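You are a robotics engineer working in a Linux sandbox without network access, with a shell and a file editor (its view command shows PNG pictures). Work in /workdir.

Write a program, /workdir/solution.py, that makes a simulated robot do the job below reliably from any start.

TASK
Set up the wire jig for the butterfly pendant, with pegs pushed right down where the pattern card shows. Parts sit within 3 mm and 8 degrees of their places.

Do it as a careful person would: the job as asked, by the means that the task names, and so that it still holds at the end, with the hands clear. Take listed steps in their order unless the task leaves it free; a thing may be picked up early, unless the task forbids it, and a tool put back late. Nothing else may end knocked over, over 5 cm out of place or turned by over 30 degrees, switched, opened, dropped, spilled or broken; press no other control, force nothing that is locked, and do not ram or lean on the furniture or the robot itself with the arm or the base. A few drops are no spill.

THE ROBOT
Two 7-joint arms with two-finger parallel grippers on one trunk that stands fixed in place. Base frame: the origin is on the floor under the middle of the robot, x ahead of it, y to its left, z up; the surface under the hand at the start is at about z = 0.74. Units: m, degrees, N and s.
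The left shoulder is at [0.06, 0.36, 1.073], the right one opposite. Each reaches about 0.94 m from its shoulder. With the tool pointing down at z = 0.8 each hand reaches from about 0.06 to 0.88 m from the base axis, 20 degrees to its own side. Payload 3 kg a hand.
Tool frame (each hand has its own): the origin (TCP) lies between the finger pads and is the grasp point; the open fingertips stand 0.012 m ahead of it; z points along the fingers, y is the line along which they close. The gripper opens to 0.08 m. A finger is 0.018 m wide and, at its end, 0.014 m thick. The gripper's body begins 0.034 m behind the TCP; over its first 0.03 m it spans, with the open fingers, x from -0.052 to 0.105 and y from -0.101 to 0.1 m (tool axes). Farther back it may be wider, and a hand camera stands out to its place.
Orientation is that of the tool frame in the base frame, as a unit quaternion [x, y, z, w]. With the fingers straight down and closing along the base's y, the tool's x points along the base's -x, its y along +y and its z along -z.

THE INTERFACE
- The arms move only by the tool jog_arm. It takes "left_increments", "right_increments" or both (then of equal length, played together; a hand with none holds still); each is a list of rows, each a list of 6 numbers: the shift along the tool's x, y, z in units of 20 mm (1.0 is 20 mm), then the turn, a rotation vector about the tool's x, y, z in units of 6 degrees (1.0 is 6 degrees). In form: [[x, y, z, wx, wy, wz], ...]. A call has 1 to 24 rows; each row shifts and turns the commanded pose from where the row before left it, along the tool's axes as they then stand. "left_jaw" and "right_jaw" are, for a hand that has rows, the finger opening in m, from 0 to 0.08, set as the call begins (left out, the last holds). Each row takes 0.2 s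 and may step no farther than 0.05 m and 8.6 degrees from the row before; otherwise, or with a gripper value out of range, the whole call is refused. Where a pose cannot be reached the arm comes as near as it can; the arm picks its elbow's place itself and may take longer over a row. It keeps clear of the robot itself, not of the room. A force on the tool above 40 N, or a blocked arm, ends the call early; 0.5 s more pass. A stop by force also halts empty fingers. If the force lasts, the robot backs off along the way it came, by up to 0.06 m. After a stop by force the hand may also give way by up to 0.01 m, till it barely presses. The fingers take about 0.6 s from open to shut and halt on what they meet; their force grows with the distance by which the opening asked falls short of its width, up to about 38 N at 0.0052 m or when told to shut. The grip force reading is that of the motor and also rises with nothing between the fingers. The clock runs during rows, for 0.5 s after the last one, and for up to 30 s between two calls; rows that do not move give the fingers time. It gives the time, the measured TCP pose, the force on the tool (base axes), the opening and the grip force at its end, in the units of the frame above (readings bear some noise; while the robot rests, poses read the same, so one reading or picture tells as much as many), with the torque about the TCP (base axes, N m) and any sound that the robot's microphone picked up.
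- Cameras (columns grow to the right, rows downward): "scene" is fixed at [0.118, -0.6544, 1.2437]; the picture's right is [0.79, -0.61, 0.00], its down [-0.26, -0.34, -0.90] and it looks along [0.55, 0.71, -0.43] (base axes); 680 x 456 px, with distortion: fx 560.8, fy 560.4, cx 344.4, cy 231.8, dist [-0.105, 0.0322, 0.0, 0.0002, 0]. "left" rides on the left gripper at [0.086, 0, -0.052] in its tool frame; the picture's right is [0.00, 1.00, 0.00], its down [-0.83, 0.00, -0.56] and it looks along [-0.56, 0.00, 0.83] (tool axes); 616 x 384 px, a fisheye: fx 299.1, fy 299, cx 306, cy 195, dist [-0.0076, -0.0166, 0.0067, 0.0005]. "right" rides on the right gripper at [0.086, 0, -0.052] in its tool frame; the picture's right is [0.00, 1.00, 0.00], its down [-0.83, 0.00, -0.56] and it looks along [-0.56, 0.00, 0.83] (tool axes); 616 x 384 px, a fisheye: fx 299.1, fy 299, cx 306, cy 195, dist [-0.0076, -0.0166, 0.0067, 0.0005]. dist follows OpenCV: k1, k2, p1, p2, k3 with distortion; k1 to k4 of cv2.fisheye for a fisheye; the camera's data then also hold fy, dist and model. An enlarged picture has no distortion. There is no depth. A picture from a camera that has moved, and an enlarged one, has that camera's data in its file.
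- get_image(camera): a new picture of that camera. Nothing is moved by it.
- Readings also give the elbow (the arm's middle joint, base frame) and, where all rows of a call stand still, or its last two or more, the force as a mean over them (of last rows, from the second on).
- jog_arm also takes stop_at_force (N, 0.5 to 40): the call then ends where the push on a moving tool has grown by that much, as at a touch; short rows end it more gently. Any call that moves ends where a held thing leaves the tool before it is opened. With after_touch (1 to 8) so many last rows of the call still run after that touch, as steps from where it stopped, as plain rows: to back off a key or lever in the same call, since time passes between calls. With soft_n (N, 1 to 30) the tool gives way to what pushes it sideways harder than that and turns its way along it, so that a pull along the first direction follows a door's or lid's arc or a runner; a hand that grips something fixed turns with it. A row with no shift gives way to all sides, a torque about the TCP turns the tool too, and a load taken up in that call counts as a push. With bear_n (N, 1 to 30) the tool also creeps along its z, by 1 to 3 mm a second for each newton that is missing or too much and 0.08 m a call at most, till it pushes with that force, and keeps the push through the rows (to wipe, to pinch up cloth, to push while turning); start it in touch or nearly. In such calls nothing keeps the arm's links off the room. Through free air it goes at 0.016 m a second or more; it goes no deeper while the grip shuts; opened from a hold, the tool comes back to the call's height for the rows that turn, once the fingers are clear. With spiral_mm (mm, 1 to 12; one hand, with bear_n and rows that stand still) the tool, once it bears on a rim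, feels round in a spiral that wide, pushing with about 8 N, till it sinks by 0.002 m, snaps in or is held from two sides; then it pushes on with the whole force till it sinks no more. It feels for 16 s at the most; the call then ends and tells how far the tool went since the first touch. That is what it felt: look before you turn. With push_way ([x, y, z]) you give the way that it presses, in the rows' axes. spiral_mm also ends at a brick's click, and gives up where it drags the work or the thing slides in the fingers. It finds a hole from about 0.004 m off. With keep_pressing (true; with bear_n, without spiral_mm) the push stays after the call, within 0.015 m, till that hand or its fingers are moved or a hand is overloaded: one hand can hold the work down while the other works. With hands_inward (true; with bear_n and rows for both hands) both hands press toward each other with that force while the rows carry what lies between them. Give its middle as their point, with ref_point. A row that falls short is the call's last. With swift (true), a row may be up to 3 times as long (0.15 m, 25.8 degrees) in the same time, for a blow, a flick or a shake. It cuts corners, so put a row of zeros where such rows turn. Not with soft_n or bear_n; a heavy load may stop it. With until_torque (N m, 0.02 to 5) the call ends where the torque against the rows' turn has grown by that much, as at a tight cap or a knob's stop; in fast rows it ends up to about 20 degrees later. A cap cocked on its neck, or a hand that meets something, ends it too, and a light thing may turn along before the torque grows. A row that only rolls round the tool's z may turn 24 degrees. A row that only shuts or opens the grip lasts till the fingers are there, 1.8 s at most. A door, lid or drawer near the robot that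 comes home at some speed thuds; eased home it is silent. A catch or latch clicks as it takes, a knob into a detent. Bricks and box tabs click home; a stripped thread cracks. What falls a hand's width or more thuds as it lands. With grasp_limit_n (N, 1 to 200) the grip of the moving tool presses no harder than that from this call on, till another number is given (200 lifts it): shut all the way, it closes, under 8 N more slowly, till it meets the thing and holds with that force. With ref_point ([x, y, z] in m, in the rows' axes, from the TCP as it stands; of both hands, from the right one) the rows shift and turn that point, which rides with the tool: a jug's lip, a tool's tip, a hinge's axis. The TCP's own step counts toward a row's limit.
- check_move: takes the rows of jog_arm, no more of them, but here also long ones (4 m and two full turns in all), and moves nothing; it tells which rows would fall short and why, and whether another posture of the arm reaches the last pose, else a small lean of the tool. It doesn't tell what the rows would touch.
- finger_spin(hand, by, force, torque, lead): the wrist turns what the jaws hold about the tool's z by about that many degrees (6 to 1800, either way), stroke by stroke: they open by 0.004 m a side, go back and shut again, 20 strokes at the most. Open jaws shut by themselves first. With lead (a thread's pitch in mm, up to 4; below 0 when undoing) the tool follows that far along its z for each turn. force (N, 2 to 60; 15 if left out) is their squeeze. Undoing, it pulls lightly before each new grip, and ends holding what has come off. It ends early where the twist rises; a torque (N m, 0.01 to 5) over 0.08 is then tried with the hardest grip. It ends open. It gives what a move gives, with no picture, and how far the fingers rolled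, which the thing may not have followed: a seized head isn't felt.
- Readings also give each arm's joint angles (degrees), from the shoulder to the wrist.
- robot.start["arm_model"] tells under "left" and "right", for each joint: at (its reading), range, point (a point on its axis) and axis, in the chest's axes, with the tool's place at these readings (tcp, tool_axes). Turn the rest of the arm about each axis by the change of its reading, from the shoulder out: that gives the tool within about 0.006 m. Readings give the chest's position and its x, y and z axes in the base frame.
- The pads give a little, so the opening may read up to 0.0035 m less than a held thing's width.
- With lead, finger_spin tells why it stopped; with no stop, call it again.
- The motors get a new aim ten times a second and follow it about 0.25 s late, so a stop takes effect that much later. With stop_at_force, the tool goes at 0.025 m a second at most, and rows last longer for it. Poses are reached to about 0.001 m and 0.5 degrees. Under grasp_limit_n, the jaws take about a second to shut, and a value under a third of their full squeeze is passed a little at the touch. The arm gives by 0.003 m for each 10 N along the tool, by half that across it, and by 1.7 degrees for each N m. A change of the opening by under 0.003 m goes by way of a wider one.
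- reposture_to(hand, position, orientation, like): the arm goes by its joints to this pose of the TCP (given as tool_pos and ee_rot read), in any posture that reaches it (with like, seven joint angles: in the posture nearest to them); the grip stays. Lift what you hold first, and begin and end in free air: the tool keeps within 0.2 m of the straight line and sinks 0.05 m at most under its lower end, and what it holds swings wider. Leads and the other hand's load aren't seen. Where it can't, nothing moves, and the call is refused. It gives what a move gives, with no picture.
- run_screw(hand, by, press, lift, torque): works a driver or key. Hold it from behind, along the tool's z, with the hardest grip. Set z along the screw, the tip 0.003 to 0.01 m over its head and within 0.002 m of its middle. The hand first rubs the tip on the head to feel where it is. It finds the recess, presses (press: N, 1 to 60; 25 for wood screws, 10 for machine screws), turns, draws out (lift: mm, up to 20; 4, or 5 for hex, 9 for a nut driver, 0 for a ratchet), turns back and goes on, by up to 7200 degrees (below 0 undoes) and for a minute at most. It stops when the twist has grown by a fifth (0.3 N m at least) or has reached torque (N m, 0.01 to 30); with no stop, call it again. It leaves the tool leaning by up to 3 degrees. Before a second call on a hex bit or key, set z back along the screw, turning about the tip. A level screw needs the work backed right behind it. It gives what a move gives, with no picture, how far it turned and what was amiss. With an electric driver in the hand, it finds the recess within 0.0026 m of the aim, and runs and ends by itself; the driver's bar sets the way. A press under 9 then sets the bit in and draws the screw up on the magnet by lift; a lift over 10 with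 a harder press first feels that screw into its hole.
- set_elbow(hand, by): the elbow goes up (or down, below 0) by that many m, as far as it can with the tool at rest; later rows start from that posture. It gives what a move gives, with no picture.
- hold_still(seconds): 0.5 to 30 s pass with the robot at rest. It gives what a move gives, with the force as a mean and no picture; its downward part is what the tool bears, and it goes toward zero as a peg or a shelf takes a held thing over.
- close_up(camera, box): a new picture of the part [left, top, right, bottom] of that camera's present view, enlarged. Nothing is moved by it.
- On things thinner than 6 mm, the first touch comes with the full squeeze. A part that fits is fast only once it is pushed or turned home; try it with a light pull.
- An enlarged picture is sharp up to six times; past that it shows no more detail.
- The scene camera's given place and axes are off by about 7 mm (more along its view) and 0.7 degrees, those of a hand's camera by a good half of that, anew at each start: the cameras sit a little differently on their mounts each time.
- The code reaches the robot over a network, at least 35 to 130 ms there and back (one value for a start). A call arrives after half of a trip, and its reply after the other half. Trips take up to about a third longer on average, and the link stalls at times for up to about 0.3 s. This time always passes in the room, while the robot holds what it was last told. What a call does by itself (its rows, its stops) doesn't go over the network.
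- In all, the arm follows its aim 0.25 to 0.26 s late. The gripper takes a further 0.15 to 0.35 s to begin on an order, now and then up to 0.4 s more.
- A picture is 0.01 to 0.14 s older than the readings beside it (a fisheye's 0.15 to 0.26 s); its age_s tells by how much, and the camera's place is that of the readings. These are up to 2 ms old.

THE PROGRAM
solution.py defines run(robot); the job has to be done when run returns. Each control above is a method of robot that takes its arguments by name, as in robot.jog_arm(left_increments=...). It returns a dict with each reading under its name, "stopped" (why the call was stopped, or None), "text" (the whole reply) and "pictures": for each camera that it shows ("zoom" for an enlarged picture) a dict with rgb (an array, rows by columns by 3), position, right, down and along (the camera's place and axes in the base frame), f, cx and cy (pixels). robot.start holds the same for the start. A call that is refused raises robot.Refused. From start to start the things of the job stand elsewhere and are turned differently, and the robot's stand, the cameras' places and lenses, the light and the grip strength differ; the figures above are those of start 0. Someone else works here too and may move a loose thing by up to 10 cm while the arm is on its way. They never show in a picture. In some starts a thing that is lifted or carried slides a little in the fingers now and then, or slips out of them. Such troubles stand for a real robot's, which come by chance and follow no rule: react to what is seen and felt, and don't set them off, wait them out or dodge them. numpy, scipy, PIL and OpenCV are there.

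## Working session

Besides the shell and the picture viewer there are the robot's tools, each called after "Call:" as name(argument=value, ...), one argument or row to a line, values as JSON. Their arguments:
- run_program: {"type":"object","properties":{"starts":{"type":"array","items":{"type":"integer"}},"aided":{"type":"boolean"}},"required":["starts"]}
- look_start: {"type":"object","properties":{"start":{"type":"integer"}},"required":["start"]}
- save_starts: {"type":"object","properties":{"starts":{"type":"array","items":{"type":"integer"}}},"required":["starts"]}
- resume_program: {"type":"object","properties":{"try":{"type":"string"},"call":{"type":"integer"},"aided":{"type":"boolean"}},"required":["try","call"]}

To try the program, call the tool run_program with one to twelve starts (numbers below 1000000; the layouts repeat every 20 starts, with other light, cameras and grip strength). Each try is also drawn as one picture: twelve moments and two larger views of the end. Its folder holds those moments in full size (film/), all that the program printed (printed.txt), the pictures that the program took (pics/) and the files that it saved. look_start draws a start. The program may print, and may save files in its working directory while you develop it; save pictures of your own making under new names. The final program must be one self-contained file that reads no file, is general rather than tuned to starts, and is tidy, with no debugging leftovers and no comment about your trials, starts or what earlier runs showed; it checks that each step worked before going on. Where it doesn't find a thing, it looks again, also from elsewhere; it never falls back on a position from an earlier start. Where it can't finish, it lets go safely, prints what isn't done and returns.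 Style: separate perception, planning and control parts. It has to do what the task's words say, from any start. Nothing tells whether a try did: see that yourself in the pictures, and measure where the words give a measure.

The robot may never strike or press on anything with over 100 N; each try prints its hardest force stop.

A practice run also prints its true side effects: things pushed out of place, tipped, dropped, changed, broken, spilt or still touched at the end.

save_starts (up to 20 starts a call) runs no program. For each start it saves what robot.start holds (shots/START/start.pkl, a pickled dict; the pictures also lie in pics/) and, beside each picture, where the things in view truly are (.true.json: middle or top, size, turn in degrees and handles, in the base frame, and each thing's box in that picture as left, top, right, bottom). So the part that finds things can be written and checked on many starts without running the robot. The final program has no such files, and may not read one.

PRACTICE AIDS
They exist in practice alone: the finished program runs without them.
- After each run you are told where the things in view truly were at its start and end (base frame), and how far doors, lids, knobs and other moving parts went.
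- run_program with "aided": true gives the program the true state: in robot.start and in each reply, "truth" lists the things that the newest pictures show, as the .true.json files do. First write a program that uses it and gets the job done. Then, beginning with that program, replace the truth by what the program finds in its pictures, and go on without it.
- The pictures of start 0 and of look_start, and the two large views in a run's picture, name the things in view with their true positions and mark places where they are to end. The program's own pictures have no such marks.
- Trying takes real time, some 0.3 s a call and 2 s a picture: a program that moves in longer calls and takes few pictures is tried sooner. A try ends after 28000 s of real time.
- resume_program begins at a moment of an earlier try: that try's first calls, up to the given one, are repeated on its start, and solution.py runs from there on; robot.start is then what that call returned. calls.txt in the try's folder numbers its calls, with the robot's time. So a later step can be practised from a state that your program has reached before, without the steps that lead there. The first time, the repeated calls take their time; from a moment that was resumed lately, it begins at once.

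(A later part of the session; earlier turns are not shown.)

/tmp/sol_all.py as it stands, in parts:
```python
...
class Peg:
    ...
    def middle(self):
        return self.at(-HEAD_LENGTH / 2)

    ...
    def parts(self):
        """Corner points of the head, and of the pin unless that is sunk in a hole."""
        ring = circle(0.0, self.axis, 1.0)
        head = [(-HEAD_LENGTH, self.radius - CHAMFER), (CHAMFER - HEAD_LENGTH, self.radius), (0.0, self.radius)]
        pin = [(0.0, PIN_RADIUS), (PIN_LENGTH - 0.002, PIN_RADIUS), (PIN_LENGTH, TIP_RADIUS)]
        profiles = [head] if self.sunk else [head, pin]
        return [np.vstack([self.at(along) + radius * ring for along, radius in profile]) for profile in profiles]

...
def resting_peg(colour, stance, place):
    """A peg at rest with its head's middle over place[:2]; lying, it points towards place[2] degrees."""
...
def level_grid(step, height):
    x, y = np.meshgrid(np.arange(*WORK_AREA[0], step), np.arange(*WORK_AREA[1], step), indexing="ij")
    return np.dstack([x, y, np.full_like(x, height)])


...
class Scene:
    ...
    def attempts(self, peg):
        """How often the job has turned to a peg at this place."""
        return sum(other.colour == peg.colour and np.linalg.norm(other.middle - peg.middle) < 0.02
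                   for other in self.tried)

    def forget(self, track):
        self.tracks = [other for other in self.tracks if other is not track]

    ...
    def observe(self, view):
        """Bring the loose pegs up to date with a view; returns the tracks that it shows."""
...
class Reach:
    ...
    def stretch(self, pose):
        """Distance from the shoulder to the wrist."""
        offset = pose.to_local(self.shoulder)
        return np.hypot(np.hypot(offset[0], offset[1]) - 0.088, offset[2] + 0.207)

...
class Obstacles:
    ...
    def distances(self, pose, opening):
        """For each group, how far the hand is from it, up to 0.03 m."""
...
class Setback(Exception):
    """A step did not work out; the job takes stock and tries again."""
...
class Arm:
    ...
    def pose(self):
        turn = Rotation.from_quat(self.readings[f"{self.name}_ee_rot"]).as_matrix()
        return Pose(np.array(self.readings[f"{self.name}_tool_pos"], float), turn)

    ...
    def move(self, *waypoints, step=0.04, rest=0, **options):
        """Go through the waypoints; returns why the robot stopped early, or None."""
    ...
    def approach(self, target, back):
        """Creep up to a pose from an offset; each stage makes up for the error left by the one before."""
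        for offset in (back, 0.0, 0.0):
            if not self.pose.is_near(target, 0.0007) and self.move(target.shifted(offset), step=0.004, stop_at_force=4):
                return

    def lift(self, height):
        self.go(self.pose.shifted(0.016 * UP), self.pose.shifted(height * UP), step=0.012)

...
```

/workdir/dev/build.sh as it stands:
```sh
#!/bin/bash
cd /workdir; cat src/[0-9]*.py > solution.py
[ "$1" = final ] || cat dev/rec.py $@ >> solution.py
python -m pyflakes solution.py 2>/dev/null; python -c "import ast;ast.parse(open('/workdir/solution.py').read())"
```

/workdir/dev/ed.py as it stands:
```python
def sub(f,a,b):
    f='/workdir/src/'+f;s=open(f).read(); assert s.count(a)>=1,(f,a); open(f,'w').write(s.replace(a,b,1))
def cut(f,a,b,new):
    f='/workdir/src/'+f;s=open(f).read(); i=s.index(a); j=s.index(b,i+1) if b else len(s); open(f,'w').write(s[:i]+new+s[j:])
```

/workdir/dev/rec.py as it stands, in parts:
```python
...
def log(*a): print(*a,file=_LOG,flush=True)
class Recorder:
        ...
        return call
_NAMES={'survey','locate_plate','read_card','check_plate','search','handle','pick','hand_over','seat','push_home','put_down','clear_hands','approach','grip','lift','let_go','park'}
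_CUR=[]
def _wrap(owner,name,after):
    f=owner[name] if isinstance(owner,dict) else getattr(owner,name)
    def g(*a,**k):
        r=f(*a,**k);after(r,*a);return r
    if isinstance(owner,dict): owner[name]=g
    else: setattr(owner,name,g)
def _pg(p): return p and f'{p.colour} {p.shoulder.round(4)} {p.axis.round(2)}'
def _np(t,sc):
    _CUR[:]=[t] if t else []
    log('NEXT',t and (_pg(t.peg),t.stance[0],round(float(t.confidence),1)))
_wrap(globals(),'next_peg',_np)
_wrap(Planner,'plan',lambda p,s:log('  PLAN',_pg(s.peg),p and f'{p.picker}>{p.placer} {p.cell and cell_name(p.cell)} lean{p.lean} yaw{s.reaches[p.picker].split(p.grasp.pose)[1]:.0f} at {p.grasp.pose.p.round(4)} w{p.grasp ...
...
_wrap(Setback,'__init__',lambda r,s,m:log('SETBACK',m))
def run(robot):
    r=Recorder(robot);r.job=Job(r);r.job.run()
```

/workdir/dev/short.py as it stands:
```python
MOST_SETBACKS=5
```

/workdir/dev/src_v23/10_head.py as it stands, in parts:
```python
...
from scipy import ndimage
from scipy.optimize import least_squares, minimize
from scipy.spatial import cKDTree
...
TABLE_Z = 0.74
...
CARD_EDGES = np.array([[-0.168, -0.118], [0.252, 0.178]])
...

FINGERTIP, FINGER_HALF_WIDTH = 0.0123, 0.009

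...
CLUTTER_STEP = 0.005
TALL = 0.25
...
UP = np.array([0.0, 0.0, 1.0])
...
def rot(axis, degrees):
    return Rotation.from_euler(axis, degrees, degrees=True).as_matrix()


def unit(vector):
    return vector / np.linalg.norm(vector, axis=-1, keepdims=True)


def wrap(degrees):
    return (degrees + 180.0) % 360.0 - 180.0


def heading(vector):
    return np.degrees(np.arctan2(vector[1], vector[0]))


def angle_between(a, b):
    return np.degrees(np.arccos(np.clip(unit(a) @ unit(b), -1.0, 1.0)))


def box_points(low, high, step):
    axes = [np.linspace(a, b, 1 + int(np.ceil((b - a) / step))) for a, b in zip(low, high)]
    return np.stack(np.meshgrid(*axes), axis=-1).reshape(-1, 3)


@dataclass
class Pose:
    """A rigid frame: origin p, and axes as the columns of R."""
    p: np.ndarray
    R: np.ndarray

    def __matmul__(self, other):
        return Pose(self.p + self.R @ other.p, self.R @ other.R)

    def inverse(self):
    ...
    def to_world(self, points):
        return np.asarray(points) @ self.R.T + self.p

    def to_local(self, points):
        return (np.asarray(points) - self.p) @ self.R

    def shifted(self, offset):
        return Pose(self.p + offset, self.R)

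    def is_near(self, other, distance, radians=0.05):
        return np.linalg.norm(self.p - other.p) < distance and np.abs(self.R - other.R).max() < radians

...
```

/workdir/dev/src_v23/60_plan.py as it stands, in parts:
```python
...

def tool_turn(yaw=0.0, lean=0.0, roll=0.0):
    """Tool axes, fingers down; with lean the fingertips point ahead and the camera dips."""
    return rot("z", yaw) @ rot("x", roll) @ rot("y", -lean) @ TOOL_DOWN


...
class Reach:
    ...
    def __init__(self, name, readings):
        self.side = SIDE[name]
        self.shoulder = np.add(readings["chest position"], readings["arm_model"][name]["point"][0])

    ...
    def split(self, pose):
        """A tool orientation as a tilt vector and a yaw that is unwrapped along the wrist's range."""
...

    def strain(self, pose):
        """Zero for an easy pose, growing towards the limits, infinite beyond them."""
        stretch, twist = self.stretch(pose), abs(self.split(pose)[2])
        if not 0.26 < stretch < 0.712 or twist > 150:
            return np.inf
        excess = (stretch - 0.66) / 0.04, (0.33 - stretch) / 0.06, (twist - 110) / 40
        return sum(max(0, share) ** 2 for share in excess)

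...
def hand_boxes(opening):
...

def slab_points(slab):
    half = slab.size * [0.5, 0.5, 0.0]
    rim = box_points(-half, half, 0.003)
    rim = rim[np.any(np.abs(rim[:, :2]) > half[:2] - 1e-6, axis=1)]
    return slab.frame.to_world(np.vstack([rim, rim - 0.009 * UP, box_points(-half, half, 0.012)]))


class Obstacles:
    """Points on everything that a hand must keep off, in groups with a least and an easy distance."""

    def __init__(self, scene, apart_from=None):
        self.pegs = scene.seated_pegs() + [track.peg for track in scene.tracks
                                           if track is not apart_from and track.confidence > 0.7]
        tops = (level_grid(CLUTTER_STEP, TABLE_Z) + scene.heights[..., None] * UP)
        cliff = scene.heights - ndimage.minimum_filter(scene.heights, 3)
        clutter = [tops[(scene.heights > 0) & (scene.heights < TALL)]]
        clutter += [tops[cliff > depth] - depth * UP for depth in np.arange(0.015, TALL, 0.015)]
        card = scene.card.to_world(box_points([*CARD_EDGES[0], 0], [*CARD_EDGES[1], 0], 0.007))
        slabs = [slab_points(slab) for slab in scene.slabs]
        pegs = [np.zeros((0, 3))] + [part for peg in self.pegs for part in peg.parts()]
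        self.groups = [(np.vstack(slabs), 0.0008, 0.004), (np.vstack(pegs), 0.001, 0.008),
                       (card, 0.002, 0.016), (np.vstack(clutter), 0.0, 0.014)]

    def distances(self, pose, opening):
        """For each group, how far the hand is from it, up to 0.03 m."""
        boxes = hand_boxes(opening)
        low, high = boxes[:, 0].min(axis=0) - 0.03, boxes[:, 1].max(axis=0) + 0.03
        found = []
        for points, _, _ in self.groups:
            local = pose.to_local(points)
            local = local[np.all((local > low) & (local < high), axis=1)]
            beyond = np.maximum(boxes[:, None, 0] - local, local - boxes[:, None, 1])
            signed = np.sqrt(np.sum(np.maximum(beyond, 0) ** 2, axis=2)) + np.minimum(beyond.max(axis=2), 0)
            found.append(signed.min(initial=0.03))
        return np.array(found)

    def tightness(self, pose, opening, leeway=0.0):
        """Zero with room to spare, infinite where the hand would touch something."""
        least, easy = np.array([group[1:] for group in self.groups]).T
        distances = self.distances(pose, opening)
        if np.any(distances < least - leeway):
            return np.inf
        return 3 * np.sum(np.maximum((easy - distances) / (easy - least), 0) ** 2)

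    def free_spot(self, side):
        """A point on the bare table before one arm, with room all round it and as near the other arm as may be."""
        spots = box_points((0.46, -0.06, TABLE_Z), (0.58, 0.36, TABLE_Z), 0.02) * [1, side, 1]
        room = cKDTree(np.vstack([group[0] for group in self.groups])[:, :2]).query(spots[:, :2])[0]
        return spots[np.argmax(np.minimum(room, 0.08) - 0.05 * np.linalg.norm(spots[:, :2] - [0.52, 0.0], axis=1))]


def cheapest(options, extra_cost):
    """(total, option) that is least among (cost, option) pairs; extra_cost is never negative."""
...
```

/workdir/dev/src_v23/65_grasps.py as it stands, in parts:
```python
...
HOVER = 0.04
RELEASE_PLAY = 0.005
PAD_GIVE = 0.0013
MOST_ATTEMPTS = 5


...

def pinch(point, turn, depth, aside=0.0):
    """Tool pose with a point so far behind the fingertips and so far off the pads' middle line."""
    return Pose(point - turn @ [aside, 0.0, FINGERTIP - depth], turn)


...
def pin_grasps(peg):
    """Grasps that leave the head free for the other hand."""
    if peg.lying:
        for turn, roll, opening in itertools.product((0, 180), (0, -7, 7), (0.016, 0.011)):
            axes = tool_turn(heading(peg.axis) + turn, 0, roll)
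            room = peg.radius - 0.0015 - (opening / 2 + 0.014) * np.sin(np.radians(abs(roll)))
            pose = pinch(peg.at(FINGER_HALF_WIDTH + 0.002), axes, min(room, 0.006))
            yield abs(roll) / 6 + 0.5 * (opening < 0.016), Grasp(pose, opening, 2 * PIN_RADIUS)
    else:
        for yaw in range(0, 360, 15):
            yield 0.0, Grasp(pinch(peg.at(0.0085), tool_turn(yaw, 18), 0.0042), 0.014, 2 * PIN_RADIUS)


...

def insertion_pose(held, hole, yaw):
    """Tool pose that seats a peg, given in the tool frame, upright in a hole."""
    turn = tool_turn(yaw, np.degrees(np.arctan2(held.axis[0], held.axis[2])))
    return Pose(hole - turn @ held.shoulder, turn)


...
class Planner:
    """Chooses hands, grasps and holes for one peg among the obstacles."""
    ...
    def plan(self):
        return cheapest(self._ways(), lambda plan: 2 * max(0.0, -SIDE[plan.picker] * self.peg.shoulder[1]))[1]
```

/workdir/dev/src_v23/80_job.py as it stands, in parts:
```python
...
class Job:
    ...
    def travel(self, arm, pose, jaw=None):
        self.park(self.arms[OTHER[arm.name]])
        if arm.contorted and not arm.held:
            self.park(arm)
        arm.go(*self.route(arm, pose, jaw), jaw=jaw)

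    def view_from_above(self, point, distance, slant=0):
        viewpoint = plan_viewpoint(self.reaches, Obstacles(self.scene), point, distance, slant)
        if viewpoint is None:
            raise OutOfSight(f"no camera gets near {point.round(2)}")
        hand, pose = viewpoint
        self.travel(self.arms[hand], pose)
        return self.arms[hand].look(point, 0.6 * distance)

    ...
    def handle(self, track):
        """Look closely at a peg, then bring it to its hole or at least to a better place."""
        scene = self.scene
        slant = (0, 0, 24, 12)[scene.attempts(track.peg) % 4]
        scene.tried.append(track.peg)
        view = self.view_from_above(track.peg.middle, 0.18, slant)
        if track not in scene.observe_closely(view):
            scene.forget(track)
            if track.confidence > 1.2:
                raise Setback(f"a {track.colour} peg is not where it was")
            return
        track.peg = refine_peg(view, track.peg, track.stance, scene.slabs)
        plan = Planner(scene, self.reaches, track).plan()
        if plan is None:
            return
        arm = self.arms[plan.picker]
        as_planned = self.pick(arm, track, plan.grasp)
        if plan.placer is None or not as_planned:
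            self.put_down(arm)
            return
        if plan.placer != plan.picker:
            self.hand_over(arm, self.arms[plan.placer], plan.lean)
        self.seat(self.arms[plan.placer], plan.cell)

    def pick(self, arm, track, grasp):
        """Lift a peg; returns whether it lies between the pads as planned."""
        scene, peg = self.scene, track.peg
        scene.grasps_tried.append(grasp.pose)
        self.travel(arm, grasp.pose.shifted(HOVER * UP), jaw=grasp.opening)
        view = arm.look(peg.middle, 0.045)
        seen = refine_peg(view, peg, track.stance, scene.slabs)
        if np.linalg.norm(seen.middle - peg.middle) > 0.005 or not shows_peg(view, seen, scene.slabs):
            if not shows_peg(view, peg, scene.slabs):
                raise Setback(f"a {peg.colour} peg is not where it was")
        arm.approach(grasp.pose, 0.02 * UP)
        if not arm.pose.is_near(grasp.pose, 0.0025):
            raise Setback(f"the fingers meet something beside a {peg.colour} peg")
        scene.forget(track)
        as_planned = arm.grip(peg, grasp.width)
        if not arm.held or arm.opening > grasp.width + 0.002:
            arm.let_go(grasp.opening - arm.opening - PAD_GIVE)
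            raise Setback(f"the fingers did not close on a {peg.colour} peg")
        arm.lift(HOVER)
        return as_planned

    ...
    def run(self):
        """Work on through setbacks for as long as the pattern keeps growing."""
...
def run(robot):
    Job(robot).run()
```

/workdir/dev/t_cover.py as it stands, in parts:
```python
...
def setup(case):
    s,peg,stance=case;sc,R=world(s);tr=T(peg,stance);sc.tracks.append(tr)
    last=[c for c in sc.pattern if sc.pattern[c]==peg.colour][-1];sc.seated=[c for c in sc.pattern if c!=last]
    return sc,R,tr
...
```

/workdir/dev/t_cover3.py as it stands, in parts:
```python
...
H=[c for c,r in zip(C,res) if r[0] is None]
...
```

```bash
cd /workdir/dev; python - <<'E'
from ed import *
sub('10_head.py','FINGERTIP, FINGER_HALF_WIDTH = 0.0123, 0.009','FINGERTIP, FINGER_HALF_WIDTH, FINGER_THICKNESS = 0.0123, 0.009, 0.014')
sub('65_grasps.py','(opening / 2 + 0.014) * np.sin','(opening / 2 + FINGER_THICKNESS) * np.sin')
sub('60_plan.py','''class Obstacles:''','''def card_points(card):
    """Points on the card's face, and down from its side edges so that no finger ends up beneath it."""
    face = box_points([*CARD_EDGES[0], 0], [*CARD_EDGES[1], 0], 0.007)
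    edges = card.to_world(face[np.isin(face[:, 0], CARD_EDGES[:, 0])])
    walls = np.vstack([edges - depth * UP for depth in np.arange(0.012, TALL, 0.012)])
    return np.vstack([card.to_world(face), walls[walls[:, 2] > TABLE_Z]])


class Obstacles:''')
sub('60_plan.py','def __init__(self, scene, apart_from=None):','def __init__(self, scene, apart_from=None, cloth_give=0.0):')
sub('60_plan.py','''        tops = (level_grid(CLUTTER_STEP, TABLE_Z) + scene.heights[..., None] * UP)
        cliff = scene.heights - ndimage.minimum_filter(scene.heights, 3)
        clutter = [tops[(scene.heights > 0) & (scene.heights < TALL)]]
''','''        heights = scene.heights * np.where(scene.heights < TALL, 1 - cloth_give, 1)
        tops = level_grid(CLUTTER_STEP, TABLE_Z) + heights[..., None] * UP
        cliff = heights - ndimage.minimum_filter(heights, 3)
        clutter = [tops[(heights > 0) & (heights < TALL)]]
''')
sub('60_plan.py','''        card = scene.card.to_world(box_points([*CARD_EDGES[0], 0], [*CARD_EDGES[1], 0], 0.007))
''','')
sub('60_plan.py','(card, 0.002, 0.016)','(card_points(scene.card), 0.002, 0.016)')
sub('60_plan.py','''    def free_spot(self, side):''','''    def lets_slide(self, peg, shift):
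        """Whether a peg can be slid along the table without running up against anything."""
        points = np.vstack([group[0] for group in self.groups])
        tree = cKDTree(points[points[:, 2] < TABLE_Z + 0.04, :2])
        room = [tree.query((peg.surface() + share * shift)[:, :2])[0].min() for share in np.linspace(0, 1, 6)]
        return min(room) > 0.6 * min(room[0], 0.015)

    def free_spot(self, side):''')
sub('65_grasps.py','''def pinch(point''','''@dataclass
class Shove:
    """A tool pose with a fingertip behind a peg, the jaw's opening, and the stroke that pushes the peg."""
    pose: Pose
    opening: float
    stroke: np.ndarray


def pinch(point''')
sub('65_grasps.py','''def insertion_pose(''','''def shoves(peg, way, distance):
    """(cost, shove) pairs that push a peg this way with both fingers shut or with one of the open ones."""
    surface, across = peg.surface(), np.cross(UP, way)
    rear, height = ((peg.middle - surface) @ way).max(), surface[:, 2].max() - TABLE_Z
    tip = box_points((-FINGER_HALF_WIDTH, 0, FINGERTIP), (FINGER_HALF_WIDTH, FINGER_THICKNESS, FINGERTIP), 1.0)
    for yaw, lean, roll in itertools.product(range(0, 360, 15), range(-30, 31, 15), (0, -12, 12)):
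        turn = tool_turn(heading(way) + yaw, lean, roll)
        run_up = 0.003 + height * (0.2 + max(turn[:, 2] @ way / turn[2, 2], 0))
        cost = abs(lean) / 30 + abs(roll) / 12 + abs(wrap(4 * yaw)) / 120
        for opening, part in ((0.0, slice(0, 8)), (0.08, slice(0, 4)), (0.08, slice(4, 8))):
            tips = np.vstack([(tip + [0, opening / 2, 0]) * [1, side, 1] for side in (1, -1)]) @ turn.T
            pusher = tips[part] - tips[part].mean(axis=0)
            place = peg.middle - tips[part].mean(axis=0) - (rear + run_up + (pusher @ way).max()) * way
            place[2] = TABLE_Z + 0.003 - tips[:, 2].min()
            if place[2] + tips[part, 2].min() < peg.middle[2]:
                for aside in (0.0, -0.005, 0.005):
                    shove = Shove(Pose(place + aside * across, turn), opening, (run_up + distance) * way)
                    yield cost + 10 * opening + 150 * abs(aside), shove


def plan_shove(reach, obstacles, peg):
    """A shove that brings a peg out of a tight place and nearer to the robot, or None."""
    options = []
    for veer, distance in itertools.product(range(-90, 91, 30), (0.05, 0.022)):
        way = rot("z", veer) @ [-1.0, 0.0, 0.0]
        if obstacles.lets_slide(peg, distance * way):
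            options += [(cost + (veer / 50) ** 2 + 0.1 / distance, shove) for cost, shove in shoves(peg, way, distance)]

    def difficulty(shove):
        cost = reach.strain(shove.pose)
        for share in np.linspace(0, 1, 4):
            if cost < np.inf:
                cost += obstacles.tightness(shove.pose.shifted(share * shove.stroke), shove.opening) / 3
        return cost

    return cheapest(options, difficulty)[1]


def insertion_pose(''')
sub('80_job.py','''        if plan is None:
            return
        arm = self.arms[plan.picker]
''','''        hard_to_grasp = earlier_attempts in (2, 4) or plan is None and earlier_attempts > 0
        if hard_to_grasp and self.shove(track) or plan is None:
            return
        arm = self.arms[plan.picker]
''')
sub('80_job.py','''        slant = (0, 0, 24, 12)[scene.attempts(track.peg) % 4]
        scene.tried.append(track.peg)
        view = self.view_from_above(track.peg.middle, 0.18, slant)
''','''        earlier_attempts = scene.attempts(track.peg)
        scene.tried.append(track.peg)
        view = self.view_from_above(track.peg.middle, 0.18, slant=(0, 0, 24, 12)[earlier_attempts % 4])
''')
sub('80_job.py','''    def pick(self, arm, track, grasp):''','''    def shove(self, track):
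        """Push a clearly seen peg along the table to where the jaws have more room; returns whether there is a way."""
        scene, peg = self.scene, track.peg
        if track.stance[1] > TABLE_Z or track.sightings[-1].agreement < 0.65:
            return False
        arm = self.arms["left" if peg.middle[1] > 0 else "right"]
        shove = plan_shove(arm.reach, Obstacles(scene, track, cloth_give=0.3), peg)
        if shove is None:
            return False
        self.travel(arm, shove.pose.shifted(HOVER * UP), jaw=shove.opening)
        arm.approach(shove.pose, 0.02 * UP)
        if not arm.pose.is_near(shove.pose, 0.0025):
            raise Setback(f"the fingers meet something behind a {peg.colour} peg")
        arm.move(shove.pose.shifted(shove.stroke), step=0.003, stop_at_force=3)
        arm.lift(HOVER)
        scene.forget(track)
        scene.observe(self.view_from_above(peg.middle + shove.stroke, 0.2))
        return True

    def pick(self, arm, track, grasp):''')
E
cat > t_cover4.py <<'E'
from t_cover3 import *
def ev4(case):
    sc,R,tr=setup(case);out=[]
    for k in range(3):
        h='left' if tr.peg.middle[1]>0 else 'right';t0=time.time();O=Obstacles(sc,tr,0.3)
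        s=plan_shove(R[h],O,tr.peg);dt=time.time()-t0
        if s is None: out.append('none %.0fs'%dt);break
        out.append('[%d %dmm yaw%d tilt%d op%d %.0fs]'%(heading(s.stroke),np.linalg.norm(s.stroke)*1e3,R[h].split(s.pose)[1],angle_between(-UP,s.pose.R[:,2]),s.opening*1e3,dt))
        m=tr.peg.middle+s.stroke-0.008*unit(s.stroke);tr.peg=resting_peg(tr.colour,tr.stance,(*m[:2],heading(tr.peg.axis)))
        if Planner(sc,R,tr).plan(): out.append('OK');break
    return out
if __name__=='__main__':
    with mp.Pool() as pool: r=pool.map(ev4,H,1)
    for c,o in zip(H,r): print(c[0],c[1].colour,c[2][0][-3:],c[1].middle[:2].round(3),int(heading(c[1].axis)),*o)
    print(sum(o[-1]=='OK' for o in r))
E
time OMP_NUM_THREADS=1 timeout 570 python t_cover4.py
```

```text
3 gold pin [0.825 0.218] -180 none 14s
4 black ing [ 0.857 -0.105] 30 none 3s
4 black ing [0.868 0.051] -75 [-90 61mm yaw-153 tilt32 op80 2s] none 2s
5 black ing [ 0.799 -0.148] -103 none 12s
5 black ing [0.877 0.335] -132 none 6s
5 black ing [0.876 0.327] 134 none 8s
5 black ing [0.856 0.297] 158 none 13s
5 black ing [0.871 0.335] 176 [180 28mm yaw-75 tilt14 op80 9s] OK
5 black ing [0.875 0.307] -144 none 8s
6 red pin [ 0.846 -0.159] -180 none 6s
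6 red pin [ 0.827 -0.158] -180 none 9s
6 red pin [ 0.864 -0.157] -180 none 4s
6 red pin [ 0.867 -0.165] -180 none 3s
6 red pin [ 0.869 -0.193] -180 none 5s
6 red pin [ 0.857 -0.188] -180 none 7s
6 red pin [ 0.844 -0.167] -180 none 5s
8 black ing [ 0.844 -0.126] -68 none 2s
9 black ing [0.811 0.314] 47 none 25s
10 black ing [0.818 0.191] -37 none 15s
10 black ing [0.839 0.182] 174 none 11s
10 black ing [0.844 0.203] -25 none 8s
10 black ing [0.823 0.193] -36 none 13s
10 black ing [0.816 0.226] -18 [-90 27mm yaw-91 tilt19 op0 20s] [-120 28mm yaw-61 tilt19 op80 16s] none 14s
10 black ing [0.848 0.197] -143 none 6s
10 gold pin [ 0.832 -0.286] -180 none 6s
10 black ing [0.816 0.187] 164 none 13s
12 gold pin [ 0.885 -0.172] -180 none 1s
12 gold pin [ 0.86  -0.188] -180 none 6s
12 gold pin [ 0.881 -0.175] -180 none 1s
12 gold pin [ 0.85  -0.172] -180 none 2s
12 gold pin [ 0.887 -0.194] -180 none 3s
12 gold pin [ 0.839 -0.179] -180 [150 31mm yaw73 tilt19 op80 4s] none 6s
12 gold pin [ 0.857 -0.163] -180 none 4s
16 gold ing [ 0.907 -0.138] -166 none 1s
16 gold ing [ 0.873 -0.128] 21 none 0s
17 gold pin [ 0.89  -0.276] -180 none 1s
19 gold ing [ 0.891 -0.13 ] -25 none 0s
19 gold ing [ 0.879 -0.12 ] -16 none 1s
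4 black ing [ 0.843 -0.108] -175 none 7s
5 black ing [0.847 0.295] -111 none 12s
1
real	2m44.029s
user	5m17.918s
sys	0m0.185s
```

```bash
cd /workdir/dev; cat > t_cover5.py <<'E'
from t_cover3 import *
def ev5(k):
    case=H[k];out=[]
    sc,R,tr=setup(case);peg=tr.peg;h='left' if peg.middle[1]>0 else 'right';O=Obstacles(sc,tr,0.3);least=np.array([g[1] for g in O.groups])
    out.append(f'{case[0]} {peg.colour} {peg.middle} card corners {sc.card.to_world([[CARD_EDGES[0][0],CARD_EDGES[0][1],0],[CARD_EDGES[1][0],CARD_EDGES[0][1],0]])[:,:2].round(3).tolist()}')
    for veer in (-30,0,30):
        way=rot('z',veer)@[-1.,0,0];L=[]
        for c,s in shoves(peg,way,0.022):
            if R[h].strain(s.pose)<np.inf:
                d=np.array([O.distances(s.pose.shifted(a*s.stroke),s.opening) for a in (0,1)]);L.append(((d-least).min(),c,d,s))
        for m,c,d,s in sorted(L,key=lambda l:-l[0])[:2]: out.append(f'   {veer} {O.lets_slide(peg,0.022*way)} c{c:.1f} {(d*1e3).round().astype(int).tolist()} yaw{R[h].split(s.pose)[1]:.0f} z{s.pose.R[:,2].round(2)} op{s.opening} st{R[h].stretch(s.pose):.3f}')
    return out
if __name__=='__main__':
    with mp.Pool() as pool:
        for o in pool.map(ev5,eval(sys.argv[1]),1): print('\n'.join(o))
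E
OMP_NUM_THREADS=1 python t_cover5.py "[-2,-1,0,17,18,10]"
```

```text
4 black [ 0.843  -0.1085  0.7465] card corners [[0.879, 0.201], [0.879, -0.219]]
   -30 False c4.0 [[13, 17, 3, 30], [3, 2, 30, 30]] yaw2 z[ 0.26 -0.2  -0.94] op0.08 st0.710
   -30 False c3.2 [[8, 29, 2, 30], [2, 24, 27, 30]] yaw-2 z[ 0.26  0.2  -0.94] op0.0 st0.706
   0 True c2.2 [[8, 30, 1, 30], [1, 24, 30, 30]] yaw-2 z[ 0.26  0.2  -0.94] op0.0 st0.711
   0 True c4.5 [[8, 3, 0, 30], [5, 3, 27, 30]] yaw207 z[ 0.34  0.41 -0.85] op0.08 st0.684
   30 True c4.5 [[3, 15, 1, 30], [-1, 7, 24, 30]] yaw153 z[ 0.34 -0.41 -0.85] op0.08 st0.704
   30 True c3.8 [[3, 5, 1, 30], [2, -2, 26, 30]] yaw177 z[ 0.5   0.18 -0.85] op0.08 st0.703
5 black [0.847  0.295  0.7465] card corners [[0.777, 0.285], [0.772, -0.135]]
   -30 False c3.5 [[13, 30, -12, -8], [-5, 30, 1, -3]] yaw-90 z[-0.   -0.5  -0.87] op0.08 st0.691
   -30 False c2.8 [[12, 30, -14, -7], [-6, 27, 2, -2]] yaw-90 z[-0.   -0.5  -0.87] op0.08 st0.689
   0 False c1.8 [[11, 30, -4, -9], [-4, 25, 3, -1]] yaw-90 z[-0.   -0.5  -0.87] op0.08 st0.688
   0 False c4.0 [[18, 30, -7, 4], [-1, 30, -5, 20]] yaw-72 z[-0.04 -0.53 -0.85] op0.08 st0.701
   30 False c1.8 [[22, 30, -1, -5], [7, 30, -2, 3]] yaw-60 z[ 0.25 -0.43 -0.87] op0.0 st0.689
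   30 False c4.0 [[16, 30, 1, 8], [-2, 30, -6, 22]] yaw-72 z[-0.04 -0.53 -0.85] op0.08 st0.696
3 gold [0.8245 0.2183 0.761 ] card corners [[0.783, 0.199], [0.805, -0.22]]
   -30 True c3.0 [[15, 30, -4, 10], [-4, 30, 9, 12]] yaw75 z[-0.13 -0.48 -0.87] op0.08 st0.704
   -30 True c3.5 [[8, 30, -6, -6], [-5, 30, 5, 8]] yaw-90 z[-0.   -0.5  -0.87] op0.08 st0.677
   0 True c2.3 [[14, 30, 3, 6], [-2, 30, 4, 16]] yaw75 z[-0.13 -0.48 -0.87] op0.08 st0.701
   0 True c3.0 [[14, 30, 5, 2], [-2, 30, 9, 14]] yaw75 z[-0.13 -0.48 -0.87] op0.08 st0.701
   30 False c4.0 [[15, 30, 4, 2], [2, 30, 3, 10]] yaw-72 z[-0.04 -0.53 -0.85] op0.08 st0.681
   30 False c3.3 [[13, 30, 8, -1], [4, 30, 7, 6]] yaw-72 z[-0.04 -0.53 -0.85] op0.08 st0.678
9 black [0.8106 0.3144 0.7465] card corners [[0.776, 0.281], [0.805, -0.138]]
   -30 True c3.5 [[0, 30, 4, 1], [-2, 30, 21, 0]] yaw90 z[-0.   -0.5  -0.87] op0.08 st0.652
   -30 True c3.0 [[1, 30, 2, 1], [-3, 30, 16, 3]] yaw75 z[-0.13 -0.48 -0.87] op0.08 st0.678
   0 True c3.0 [[13, 30, -1, -4], [6, 30, 5, -1]] yaw-88 z[-0.2  -0.26 -0.94] op0.08 st0.697
   0 True c1.8 [[9, 30, 0, 0], [-3, 30, 2, 12]] yaw75 z[-0.07 -0.25 -0.97] op0.08 st0.671
   30 True c3.0 [[6, 30, -2, -5], [-4, 24, 12, 11]] yaw-45 z[ 0.35 -0.35 -0.87] op0.08 st0.609
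   30 True c3.0 [[30, 30, 12, -5], [13, 30, 0, 4]] yaw60 z[-0.13 -0.22 -0.97] op0.08 st0.690
10 black [0.8176 0.1908 0.7465] card corners [[0.768, 0.164], [0.789, -0.256]]
   -30 True c2.3 [[9, 30, -6, 9], [-2, 30, 8, 15]] yaw75 z[-0.13 -0.48 -0.87] op0.08 st0.700
   -30 True c3.0 [[12, 30, -6, 6], [-4, 30, 12, 12]] yaw75 z[-0.13 -0.48 -0.87] op0.08 st0.702
   0 True c3.3 [[13, 30, 0, 3], [6, 30, 5, -2]] yaw-72 z[-0.04 -0.53 -0.85] op0.08 st0.682
   0 True c2.3 [[9, 30, 0, 4], [-2, 30, 12, 13]] yaw75 z[-0.13 -0.48 -0.87] op0.08 st0.698
   30 False c3.0 [[30, 30, 4, 3], [15, 30, 2, 2]] yaw-62 z[ 0.3  -0.12 -0.94] op0.08 st0.687
   30 False c2.8 [[2, 30, 12, -2], [1, 30, 6, 5]] yaw-63 z[ 0.41 -0.34 -0.85] op0.0 st0.643
6 red [ 0.8273 -0.158   0.761 ] card corners [[0.777, 0.278], [0.781, -0.142]]
   -30 False c3.5 [[-2, 30, 6, -3], [-2, 30, 11, 13]] yaw-90 z[ 0.    0.5  -0.87] op0.08 st0.671
   -30 False c4.0 [[8, 30, 11, 1], [-2, 30, 9, 10]] yaw72 z[-0.04  0.53 -0.85] op0.08 st0.680
   0 True c2.5 [[1, 30, -1, 8], [-1, 30, 4, 16]] yaw-90 z[ 0.    0.5  -0.87] op0.08 st0.677
   0 True c1.8 [[0, 30, -1, 3], [-3, 30, 9, 14]] yaw-90 z[ 0.    0.5  -0.87] op0.08 st0.676
   30 True c2.3 [[6, 30, -4, 6], [-4, 30, 10, 4]] yaw-75 z[-0.13  0.48 -0.87] op0.08 st0.707
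   30 True c3.0 [[8, 30, -3, 4], [-5, 30, 14, 0]] yaw-75 z[-0.13  0.48 -0.87] op0.08 st0.709
```

```bash
cd /workdir/dev; python - <<'E'
from ed import *
sub('10_head.py','import least_squares, minimize','import differential_evolution, least_squares, minimize')
sub('60_plan.py','''def slab_points(slab):''','''def gap_to_boxes(points, boxes):
    """Least distance from any point to any box, up to 0.03 m; negative inside."""
    points = points[np.all((points > boxes[:, 0].min(axis=0) - 0.03) & (points < boxes[:, 1].max(axis=0) + 0.03), axis=1)]
    beyond = np.maximum(boxes[:, None, 0] - points, points - boxes[:, None, 1])
    return np.min(np.sqrt(np.sum(np.maximum(beyond, 0) ** 2, axis=2)) + np.minimum(beyond.max(axis=2), 0), initial=0.03)


def height_over_table(pose, boxes):
    return pose.p[2] - TABLE_Z + (boxes * pose.R[2]).min(axis=1).sum(axis=1).min()


def slab_points(slab):''')
cut('60_plan.py','''        low, high = boxes[:, 0].min(axis=0) - 0.03''','''
    def tightness''','''        return np.array([gap_to_boxes(pose.to_local(points), boxes) for points, _, _ in self.groups])

    def margin(self, pose, opening):
        """How much room the hand has to spare at its tightest."""
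        return np.min(self.distances(pose, opening) - [least for _, least, _ in self.groups])
''')
sub('60_plan.py','''    points = points[np.all((points > boxes[:, 0].min(axis=0) - 0.03) & (points < boxes[:, 1].max(axis=0) + 0.03), axis=1)]
''','''    low, high = boxes[:, 0].min(axis=0) - 0.03, boxes[:, 1].max(axis=0) + 0.03
    points = points[np.all((points > low) & (points < high), axis=1)]
''')
cut('60_plan.py','    def lets_slide','    def free_spot','''    def footprint(self, height=np.inf):
        """A search tree, in the table's plane, of all points up to a height."""
        points = np.vstack([group[0] for group in self.groups])
        return cKDTree(points[points[:, 2] < TABLE_Z + height, :2])

''')
sub('60_plan.py','cKDTree(np.vstack([group[0] for group in self.groups])[:, :2]).query(spots[:, :2])[0]','self.footprint().query(spots[:, :2])[0]')
cut('65_grasps.py','def shoves(','def insertion_pose(','''def shove_at(peg, veer, distance, yaw, lean, roll, finger, aside, height):
    """The shove by one fingertip, whose pad is at y = finger in the tool frame, in a way that veers off -x."""
    way, turn = rot("z", veer) @ [-1.0, 0.0, 0.0], tool_turn(yaw, lean, roll)
    half_tip = np.array([FINGER_HALF_WIDTH, FINGER_THICKNESS / 2, 0.0])
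    outline = np.vstack(peg.parts())
    overhang = (outline[:, 2] - TABLE_Z - height).clip(0) * (0.15 + max(turn[:, 2] @ way / turn[2, 2], 0))
    behind = np.max((peg.middle - outline) @ way + overhang) + np.abs(way @ turn) @ half_tip + RUN_UP
    tip = peg.middle - behind * way + aside * np.cross(UP, way)
    tip[2] = TABLE_Z + height + np.abs(turn[2]) @ half_tip
    pose = Pose(tip - turn @ [0.0, finger + np.copysign(half_tip[1], finger), FINGERTIP], turn)
    return Shove(pose, 2 * abs(finger), (RUN_UP + distance) * way)


def plan_shove(reach, obstacles, peg, seed):
    """The roomiest shove that brings a peg out of a tight place and nearer to the robot, or None."""
    surface, footprint = peg.surface(), obstacles.footprint(0.04)
    head = peg.parts()[0][:, :2]
    lane = 0.6 * min(footprint.query(head)[0].min(), 0.015)

    def margin(shove):
        """The least room to spare for the arm, for the hand and for the sliding peg."""
        pose, boxes = shove.pose, hand_boxes(shove.opening)
        moves = np.linspace(0 * UP, shove.stroke, 3)
        return min(reach.margin(pose), *(obstacles.margin(pose.shifted(move), shove.opening) for move in moves),
                   2 * (height_over_table(pose, boxes) - 0.001), 2 * gap_to_boxes(pose.to_local(surface), boxes),
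                   4 * (footprint.query(head + moves[:, None, :2])[0].min() - lane))

    def cost(x):
        shove = shove_at(peg, *x)
        return -min(margin(shove), 0.005) + 0.03 * shove.stroke[0] + np.abs(x) @ [0, 0, 0, 1e-5, 1e-5, 0, 0.1, 0]

    found = []
    for yaw in range(0, 360, 90):
        bounds = [(-90, 90), (0.018, 0.05), (yaw - 45, yaw + 45), (-35, 35), (-25, 25), (-0.04, 0.04), (-0.006, 0.006),
                  (0.002, peg.middle[2] - TABLE_Z)]
        found.append(differential_evolution(cost, bounds, popsize=5, maxiter=45, seed=seed, polish=False))
    shove = shove_at(peg, *min(found, key=lambda result: result.fun).x)
    return shove if margin(shove) > 0 else None


''')
sub('65_grasps.py','PAD_GIVE = 0.0013\n','PAD_GIVE = 0.0013\nRUN_UP = 0.003\n')
sub('60_plan.py','''    def strain(self, pose):
        """Zero for an easy pose, growing towards the limits, infinite beyond them."""
        stretch, twist = self.stretch(pose), abs(self.split(pose)[2])
        if not 0.26 < stretch < 0.712 or twist > 150:
''','''    def margin(self, pose):
        """Roughly how far a distant pose lies within the limits."""
        return min(MOST_STRETCH - self.stretch(pose), (MOST_TWIST - abs(self.split(pose)[2])) / 1000)

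    def strain(self, pose):
        """Zero for an easy pose, growing towards the limits, infinite beyond them."""
        stretch, twist = self.stretch(pose), abs(self.split(pose)[2])
        if not LEAST_STRETCH < stretch < MOST_STRETCH or twist > MOST_TWIST:
''')
sub('60_plan.py','def tool_turn(','LEAST_STRETCH, MOST_STRETCH, MOST_TWIST = 0.26, 0.712, 150.0\n\n\ndef tool_turn(')
sub('80_job.py','cloth_give=0.3), peg)','cloth_give=0.3), peg, len(scene.tried))')
E
sed -i 's/plan_shove(R\[h\],O,tr.peg)/plan_shove(R[h],O,tr.peg,k)/' t_cover4.py
cat > t_prof.py <<'E'
from t_cover4 import *
import cProfile,pstats
sc,R,tr=setup(H[-2]);print([len(g[0]) for g in Obstacles(sc,tr).groups])
cProfile.run('print(ev4(H[-2]))','/tmp/prof');pstats.Stats('/tmp/prof').sort_stats('cumtime').print_stats(18)
E
time OMP_NUM_THREADS=1 timeout 570 python t_prof.py | cut -c1-150 | grep -v '^$'
```

```text
[1864, 960, 3688, 10606]
['[-154 52mm yaw-2 tilt28 op28 52s]', 'OK']
Tue Dec 22 20:43:26 2026    /tmp/prof
         8217621 function calls (8203797 primitive calls) in 52.692 seconds
   Ordered by: cumulative time
   List reduced from 303 to 18 due to restriction <18>
   ncalls  tottime  percall  cumtime  percall filename:lineno(function)
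        1    0.000    0.000   52.701   52.701 {built-in method builtins.exec}
        1    0.000    0.000   52.700   52.700 <string>:1(<module>)
        1    0.000    0.000   52.700   52.700 /workdir/dev/t_cover4.py:2(ev4)
        1    0.000    0.000   52.060   52.060 /tmp/sol_all.py:1342(plan_shove)
     7360    0.080    0.000   51.366    0.007 /tmp/sol_all.py:1356(cost)
      180    0.001    0.000   50.811    0.282 {built-in method builtins.next}
     7361    0.990    0.000   48.515    0.007 /tmp/sol_all.py:1348(margin)
    29444    0.071    0.000   44.021    0.001 /tmp/sol_all.py:1352(<genexpr>)
    22083    0.064    0.000   43.916    0.002 /tmp/sol_all.py:1131(margin)
    22119    0.118    0.000   43.843    0.002 /tmp/sol_all.py:1126(distances)
    95837   14.820    0.000   42.780    0.000 /tmp/sol_all.py:1083(gap_to_boxes)
   703743   27.277    0.000   27.277    0.000 {method 'reduce' of 'numpy.ufunc' objects}
   197506    0.083    0.000   15.527    0.000 {method 'max' of 'numpy.ndarray' objects}
real	0m53.176s
user	0m53.067s
sys	0m0.046s
```

```bash
cd /workdir/dev; python - <<'E'
from ed import *
cut('60_plan.py','def gap_to_boxes','def height_over_table','''def gap_to_boxes(points, boxes):
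    """Least distance from any point to any box, up to 0.03 m; negative inside."""
    points, (low, high) = np.ascontiguousarray(points.T), boxes.transpose(1, 2, 0)[..., None]
    points = points.compress(np.all((points > low.min(axis=1) - 0.03) & (points < high.max(axis=1) + 0.03), axis=0), 1)
    beyond = np.array([np.maximum(a - along, along - b) for a, b, along in zip(low, high, points)])
    return np.min(np.linalg.norm(np.maximum(beyond, 0), axis=0) + np.minimum(beyond.max(axis=0), 0), initial=0.03)


''')
E
time OMP_NUM_THREADS=1 timeout 570 python t_prof.py | cut -c1-150 | grep -v '^$' | head -3;  OMP_NUM_THREADS=1 timeout 540 python t_cover4.py
```

```text
[1864, 960, 3688, 10606]
['[-154 52mm yaw-2 tilt28 op28 17s]', 'OK']
Tue Dec 22 20:43:50 2026    /tmp/prof
3 gold pin [0.825 0.218] -180 [-177 49mm yaw76 tilt35 op33 16s] OK
4 black ing [ 0.857 -0.105] 30 [-106 34mm yaw7 tilt31 op66 15s] OK
4 black ing [0.868 0.051] -75 [90 28mm yaw-190 tilt37 op72 15s] [-90 23mm yaw1 tilt26 op26 15s] [-90 29mm yaw-193 tilt39 op65 15s]
5 black ing [ 0.799 -0.148] -103 [90 30mm yaw9 tilt34 op65 16s] none 15s
5 black ing [0.877 0.335] -132 [-178 36mm yaw-64 tilt18 op60 17s] [-177 35mm yaw-74 tilt19 op57 16s] OK
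5 black ing [0.876 0.327] 134 [-177 52mm yaw-65 tilt23 op70 17s] OK
5 black ing [0.856 0.297] 158 none 16s
5 black ing [0.871 0.335] 176 [-173 46mm yaw-69 tilt18 op72 16s] OK
5 black ing [0.875 0.307] -144 none 16s
6 red pin [ 0.846 -0.159] -180 [-164 23mm yaw-74 tilt33 op71 15s] [-165 40mm yaw-76 tilt35 op32 16s] OK
6 red pin [ 0.827 -0.158] -180 [178 42mm yaw-74 tilt34 op32 16s] OK
6 red pin [ 0.864 -0.157] -180 none 16s
6 red pin [ 0.867 -0.165] -180 none 16s
6 red pin [ 0.869 -0.193] -180 [145 28mm yaw66 tilt24 op78 16s] [163 52mm yaw69 tilt25 op76 15s] OK
6 red pin [ 0.857 -0.188] -180 [162 52mm yaw68 tilt23 op79 15s] [160 52mm yaw82 tilt14 op70 14s] OK
6 red pin [ 0.844 -0.167] -180 [-150 21mm yaw-73 tilt31 op63 15s] [172 52mm yaw79 tilt25 op78 16s] OK
8 black ing [ 0.844 -0.126] -68 [163 35mm yaw63 tilt21 op65 15s] OK
9 black ing [0.811 0.314] 47 [165 24mm yaw77 tilt25 op53 16s] [147 47mm yaw-53 tilt31 op79 16s] OK
10 black ing [0.818 0.191] -37 [-171 36mm yaw-78 tilt27 op79 16s] [-178 29mm yaw82 tilt33 op78 17s] OK
10 black ing [0.839 0.182] 174 [-170 22mm yaw-73 tilt36 op78 16s] [-174 46mm yaw-79 tilt35 op78 15s] [-176 43mm yaw92 tilt30 op79 15s] OK
10 black ing [0.844 0.203] -25 [-159 31mm yaw-70 tilt25 op79 16s] [-164 37mm yaw-77 tilt26 op78 16s] [-174 32mm yaw81 tilt33 op76 16s] OK
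10 black ing [0.823 0.193] -36 [-164 25mm yaw75 tilt31 op61 15s] [-171 37mm yaw-66 tilt31 op75 15s] OK
10 black ing [0.816 0.226] -18 [-110 34mm yaw-67 tilt26 op79 15s] [-170 44mm yaw-83 tilt23 op76 16s] OK
10 black ing [0.848 0.197] -143 [-162 52mm yaw-70 tilt27 op77 15s] [-173 22mm yaw73 tilt33 op37 16s] [-175 32mm yaw-78 tilt24 op79 16s]
10 gold pin [ 0.832 -0.286] -180 [176 50mm yaw-84 tilt21 op62 16s] OK
10 black ing [0.816 0.187] 164 [-171 39mm yaw-80 tilt31 op78 16s] OK
12 gold pin [ 0.885 -0.172] -180 none 16s
12 gold pin [ 0.86  -0.188] -180 [160 32mm yaw66 tilt23 op79 16s] [169 52mm yaw71 tilt25 op65 17s] OK
12 gold pin [ 0.881 -0.175] -180 none 16s
12 gold pin [ 0.85  -0.172] -180 [160 22mm yaw63 tilt32 op79 16s] [-174 45mm yaw-74 tilt27 op44 16s] OK
12 gold pin [ 0.887 -0.194] -180 [101 21mm yaw64 tilt18 op74 16s] none 18s
12 gold pin [ 0.839 -0.179] -180 [171 52mm yaw68 tilt26 op71 16s] OK
12 gold pin [ 0.857 -0.163] -180 [-161 39mm yaw-73 tilt28 op79 16s] [168 52mm yaw70 tilt25 op63 15s] OK
16 gold ing [ 0.907 -0.138] -166 [101 21mm yaw61 tilt32 op7 15s] none 14s
16 gold ing [ 0.873 -0.128] 21 [162 22mm yaw74 tilt25 op48 13s] [173 25mm yaw-88 tilt32 op36 14s] [168 25mm yaw69 tilt27 op77 14s] OK
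17 gold pin [ 0.89  -0.276] -180 [173 41mm yaw-87 tilt28 op77 14s] OK
19 gold ing [ 0.891 -0.13 ] -25 none 14s
19 gold ing [ 0.879 -0.12 ] -16 [158 35mm yaw50 tilt22 op70 13s] OK
4 black ing [ 0.843 -0.108] -175 [-154 52mm yaw-2 tilt28 op28 15s] OK
5 black ing [0.847 0.295] -111 [-121 22mm yaw75 tilt31 op74 16s] none 15s
27
real	0m18.328s
user	0m18.265s
sys	0m0.060s
```

```bash
cd /workdir; python - <<'E'
s=open('dev/rec.py').read()
s=s.replace("'handle','pick',","'handle','shove','pick',")
s=s.replace("def run(robot):","""_wrap(globals(),'plan_shove',lambda s,r,o,p,k:log('  SHOVE',_pg(p),s and f'dir{heading(s.stroke):.0f} len{np.linalg.norm(s.stroke)*1e3:.0f} yaw{r.split(s.pose)[1]:.0f} z{s.pose.R[:,2].round(2)} op{s.opening:.3f} at {s.pose.p.round(4)} d{(o.distances(s.pose,s.opening)*1e3).round(1)}'))
def run(robot):""")
s=s.replace("round(float(t.confidence),1)))\n_wrap(globals(),'next_peg'","round(float(t.confidence),1),round(float(t.sightings[-1].agreement),2)))\n_wrap(globals(),'next_peg'")
open('dev/rec.py','w').write(s)
E
dev/build.sh dev/short.py
```

```text
(no output)
```

Call:
run_program(
  starts=[2004,2025],
  aided=true,
)

```text
start 2004: the program ran to its end; ended at 670 s after 363 calls; force stops 0; side effects: none; picture: runs/025_start2004/film.png
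truly, at the start (base frame, m): wire jig plate middle [0.77, 0.0, 0.748], turned -90.0 degrees; blue jig peg middle [0.65, 0.232, 0.755], turned -120.0 degrees; gold jig peg middle [0.765, 0.379, 0.755], turned 160.0 degrees; red jig peg middle [0.78, 0.241, 0.761], turned 88.0 degrees; black jig peg middle [0.829, 0.288, 0.761], turned 88.0 degrees; black jig peg middle [0.835, 0.134, 0.746], turned -148.0 degrees; black jig peg middle [0.739, -0.39, 0.746], turned 57.0 degrees; red jig peg middle [0.77, -0.192, 0.761], turned 90.0 degrees; blue jig peg middle [0.77, -0.24, 0.761], turned 90.0 degrees; red jig peg middle [0.77, -0.288, 0.761], turned 90.0 degrees; black jig peg middle [0.787, -0.142, 0.746], turned 98.0 degrees; gold jig peg middle [0.879, -0.259, 0.755], turned -131.0 degrees; green jig peg middle [0.722, -0.192, 0.761], turned 90.0 degrees; green jig peg middle [0.731, 0.194, 0.761], turned 88.0 degrees; dark peg block middle [0.77, -0.24, 0.749], turned -90.0 degrees; green jig peg middle [0.779, 0.193, 0.761], turned 88.0 degrees
truly, at the end (base frame, m): wire jig plate middle [0.77, 0.0, 0.748], turned -90.0 degrees; blue jig peg middle [0.734, 0.037, 0.759], turned -135.0 degrees; gold jig peg middle [0.806, 0.054, 0.759], turned 145.0 degrees; red jig peg middle [0.716, 0.001, 0.759], turned 119.0 degrees; black jig peg middle [0.77, 0.037, 0.759], turned 73.0 degrees; black jig peg middle [0.77, -0.036, 0.759], turned -44.0 degrees; black jig peg middle [0.824, 0.019, 0.759], turned -120.0 degrees; red jig peg middle [0.752, 0.001, 0.759], turned 74.0 degrees; blue jig peg middle [0.734, -0.036, 0.759], turned 134.0 degrees; red jig peg middle [0.788, 0.001, 0.759], turned 120.0 degrees; black jig peg middle [0.824, -0.018, 0.759],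 turned -138.0 degrees; gold jig peg middle [0.806, -0.053, 0.759], turned -101.0 degrees; green jig peg middle [0.722, -0.193, 0.761], turned 90.0 degrees; green jig peg middle [0.731, 0.194, 0.761], turned 88.0 degrees; dark peg block middle [0.77, -0.242, 0.749], turned -90.0 degrees; pale peg block middle [0.78, 0.241, 0.749], turned -92.0 degrees
gold peg set in B2
blue peg set in F3
black peg set in D3
red peg set in G5
red peg set in E5
blue peg set in F7
red peg set in C5
gold peg set in B8
black peg set in D7
Taking stock again: a black peg is not where it was
black peg set in A4
black peg set in A6
The jig is set up.

start 2025: the program ran to its end; ended at 815 s after 393 calls; force stops 0; side effects: none; picture: runs/025_start2025/film.png
truly, at the start (base frame, m): wire jig plate middle [0.583, 0.084, 0.748], turned 123.0 degrees; blue jig peg middle [0.432, 0.295, 0.755], turned 9.0 degrees; gold jig peg middle [0.752, 0.478, 0.755], turned -59.0 degrees; red jig peg middle [0.68, 0.335, 0.761], turned 88.0 degrees; black jig peg middle [0.816, 0.339, 0.746], turned 28.0 degrees; black jig peg middle [0.726, 0.286, 0.761], turned 88.0 degrees; black jig peg middle [0.723, -0.286, 0.746], turned -110.0 degrees; red jig peg middle [0.67, -0.092, 0.761], turned 90.0 degrees; blue jig peg middle [0.67, -0.14, 0.761], turned 90.0 degrees; red jig peg middle [0.67, -0.188, 0.761], turned 90.0 degrees; black jig peg middle [0.767, -0.119, 0.746], turned -177.0 degrees; gold jig peg middle [0.782, -0.289, 0.755], turned -105.0 degrees; green jig peg middle [0.63, 0.289, 0.761], turned 88.0 degrees; green jig peg middle [0.678, 0.287, 0.761], turned 88.0 degrees; green jig peg middle [0.622, -0.092, 0.761], turned 90.0 degrees; dark peg block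 middle [0.67, -0.14, 0.749], turned -90.0 degrees
truly, at the end (base frame, m): wire jig plate middle [0.583, 0.084, 0.748], turned 123.0 degrees; blue jig peg middle [0.594, 0.134, 0.759], turned -5.0 degrees; gold jig peg middle [0.524, 0.11, 0.759], turned -103.0 degrees; red jig peg middle [0.628, 0.114, 0.759], turned 54.0 degrees; black jig peg middle [0.548, 0.04, 0.759], turned -63.0 degrees; black jig peg middle [0.528, 0.071, 0.759], turned 42.0 degrees; black jig peg middle [0.563, 0.114, 0.759], turned -100.0 degrees; red jig peg middle [0.568, 0.074, 0.759], turned 105.0 degrees; blue jig peg middle [0.633, 0.074, 0.759], turned 102.0 degrees; red jig peg middle [0.598, 0.094, 0.759], turned 90.0 degrees; black jig peg middle [0.602, 0.054, 0.759], turned 161.0 degrees; gold jig peg middle [0.583, 0.019, 0.759], turned -106.0 degrees; green jig peg middle [0.63, 0.289, 0.761], turned 88.0 degrees; pale peg block middle [0.679, 0.335, 0.749], turned -92.0 degrees; green jig peg middle [0.678, 0.287, 0.761], turned 88.0 degrees; teal beaded t-shirt middle [0.875, 0.451, 0.774], its own corners (two of the hem, then the upper outer ends) [[0.955, 0.459, 0.741], [0.884, 0.447, 0.741], [0.827, 0.549, 0.741], [0.93, 0.376, 0.741]], the middle of its top edge [0.789, 0.475, 0.748], 20% lying open
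gold peg set in B8
blue peg set in F7
gold peg set in B2
red peg set in G5
red peg set in C5
blue peg set in F3
red peg set in E5
black peg set in D7
black peg set in A4
black peg set in A6
black peg set in D3
The jig is set up.
```

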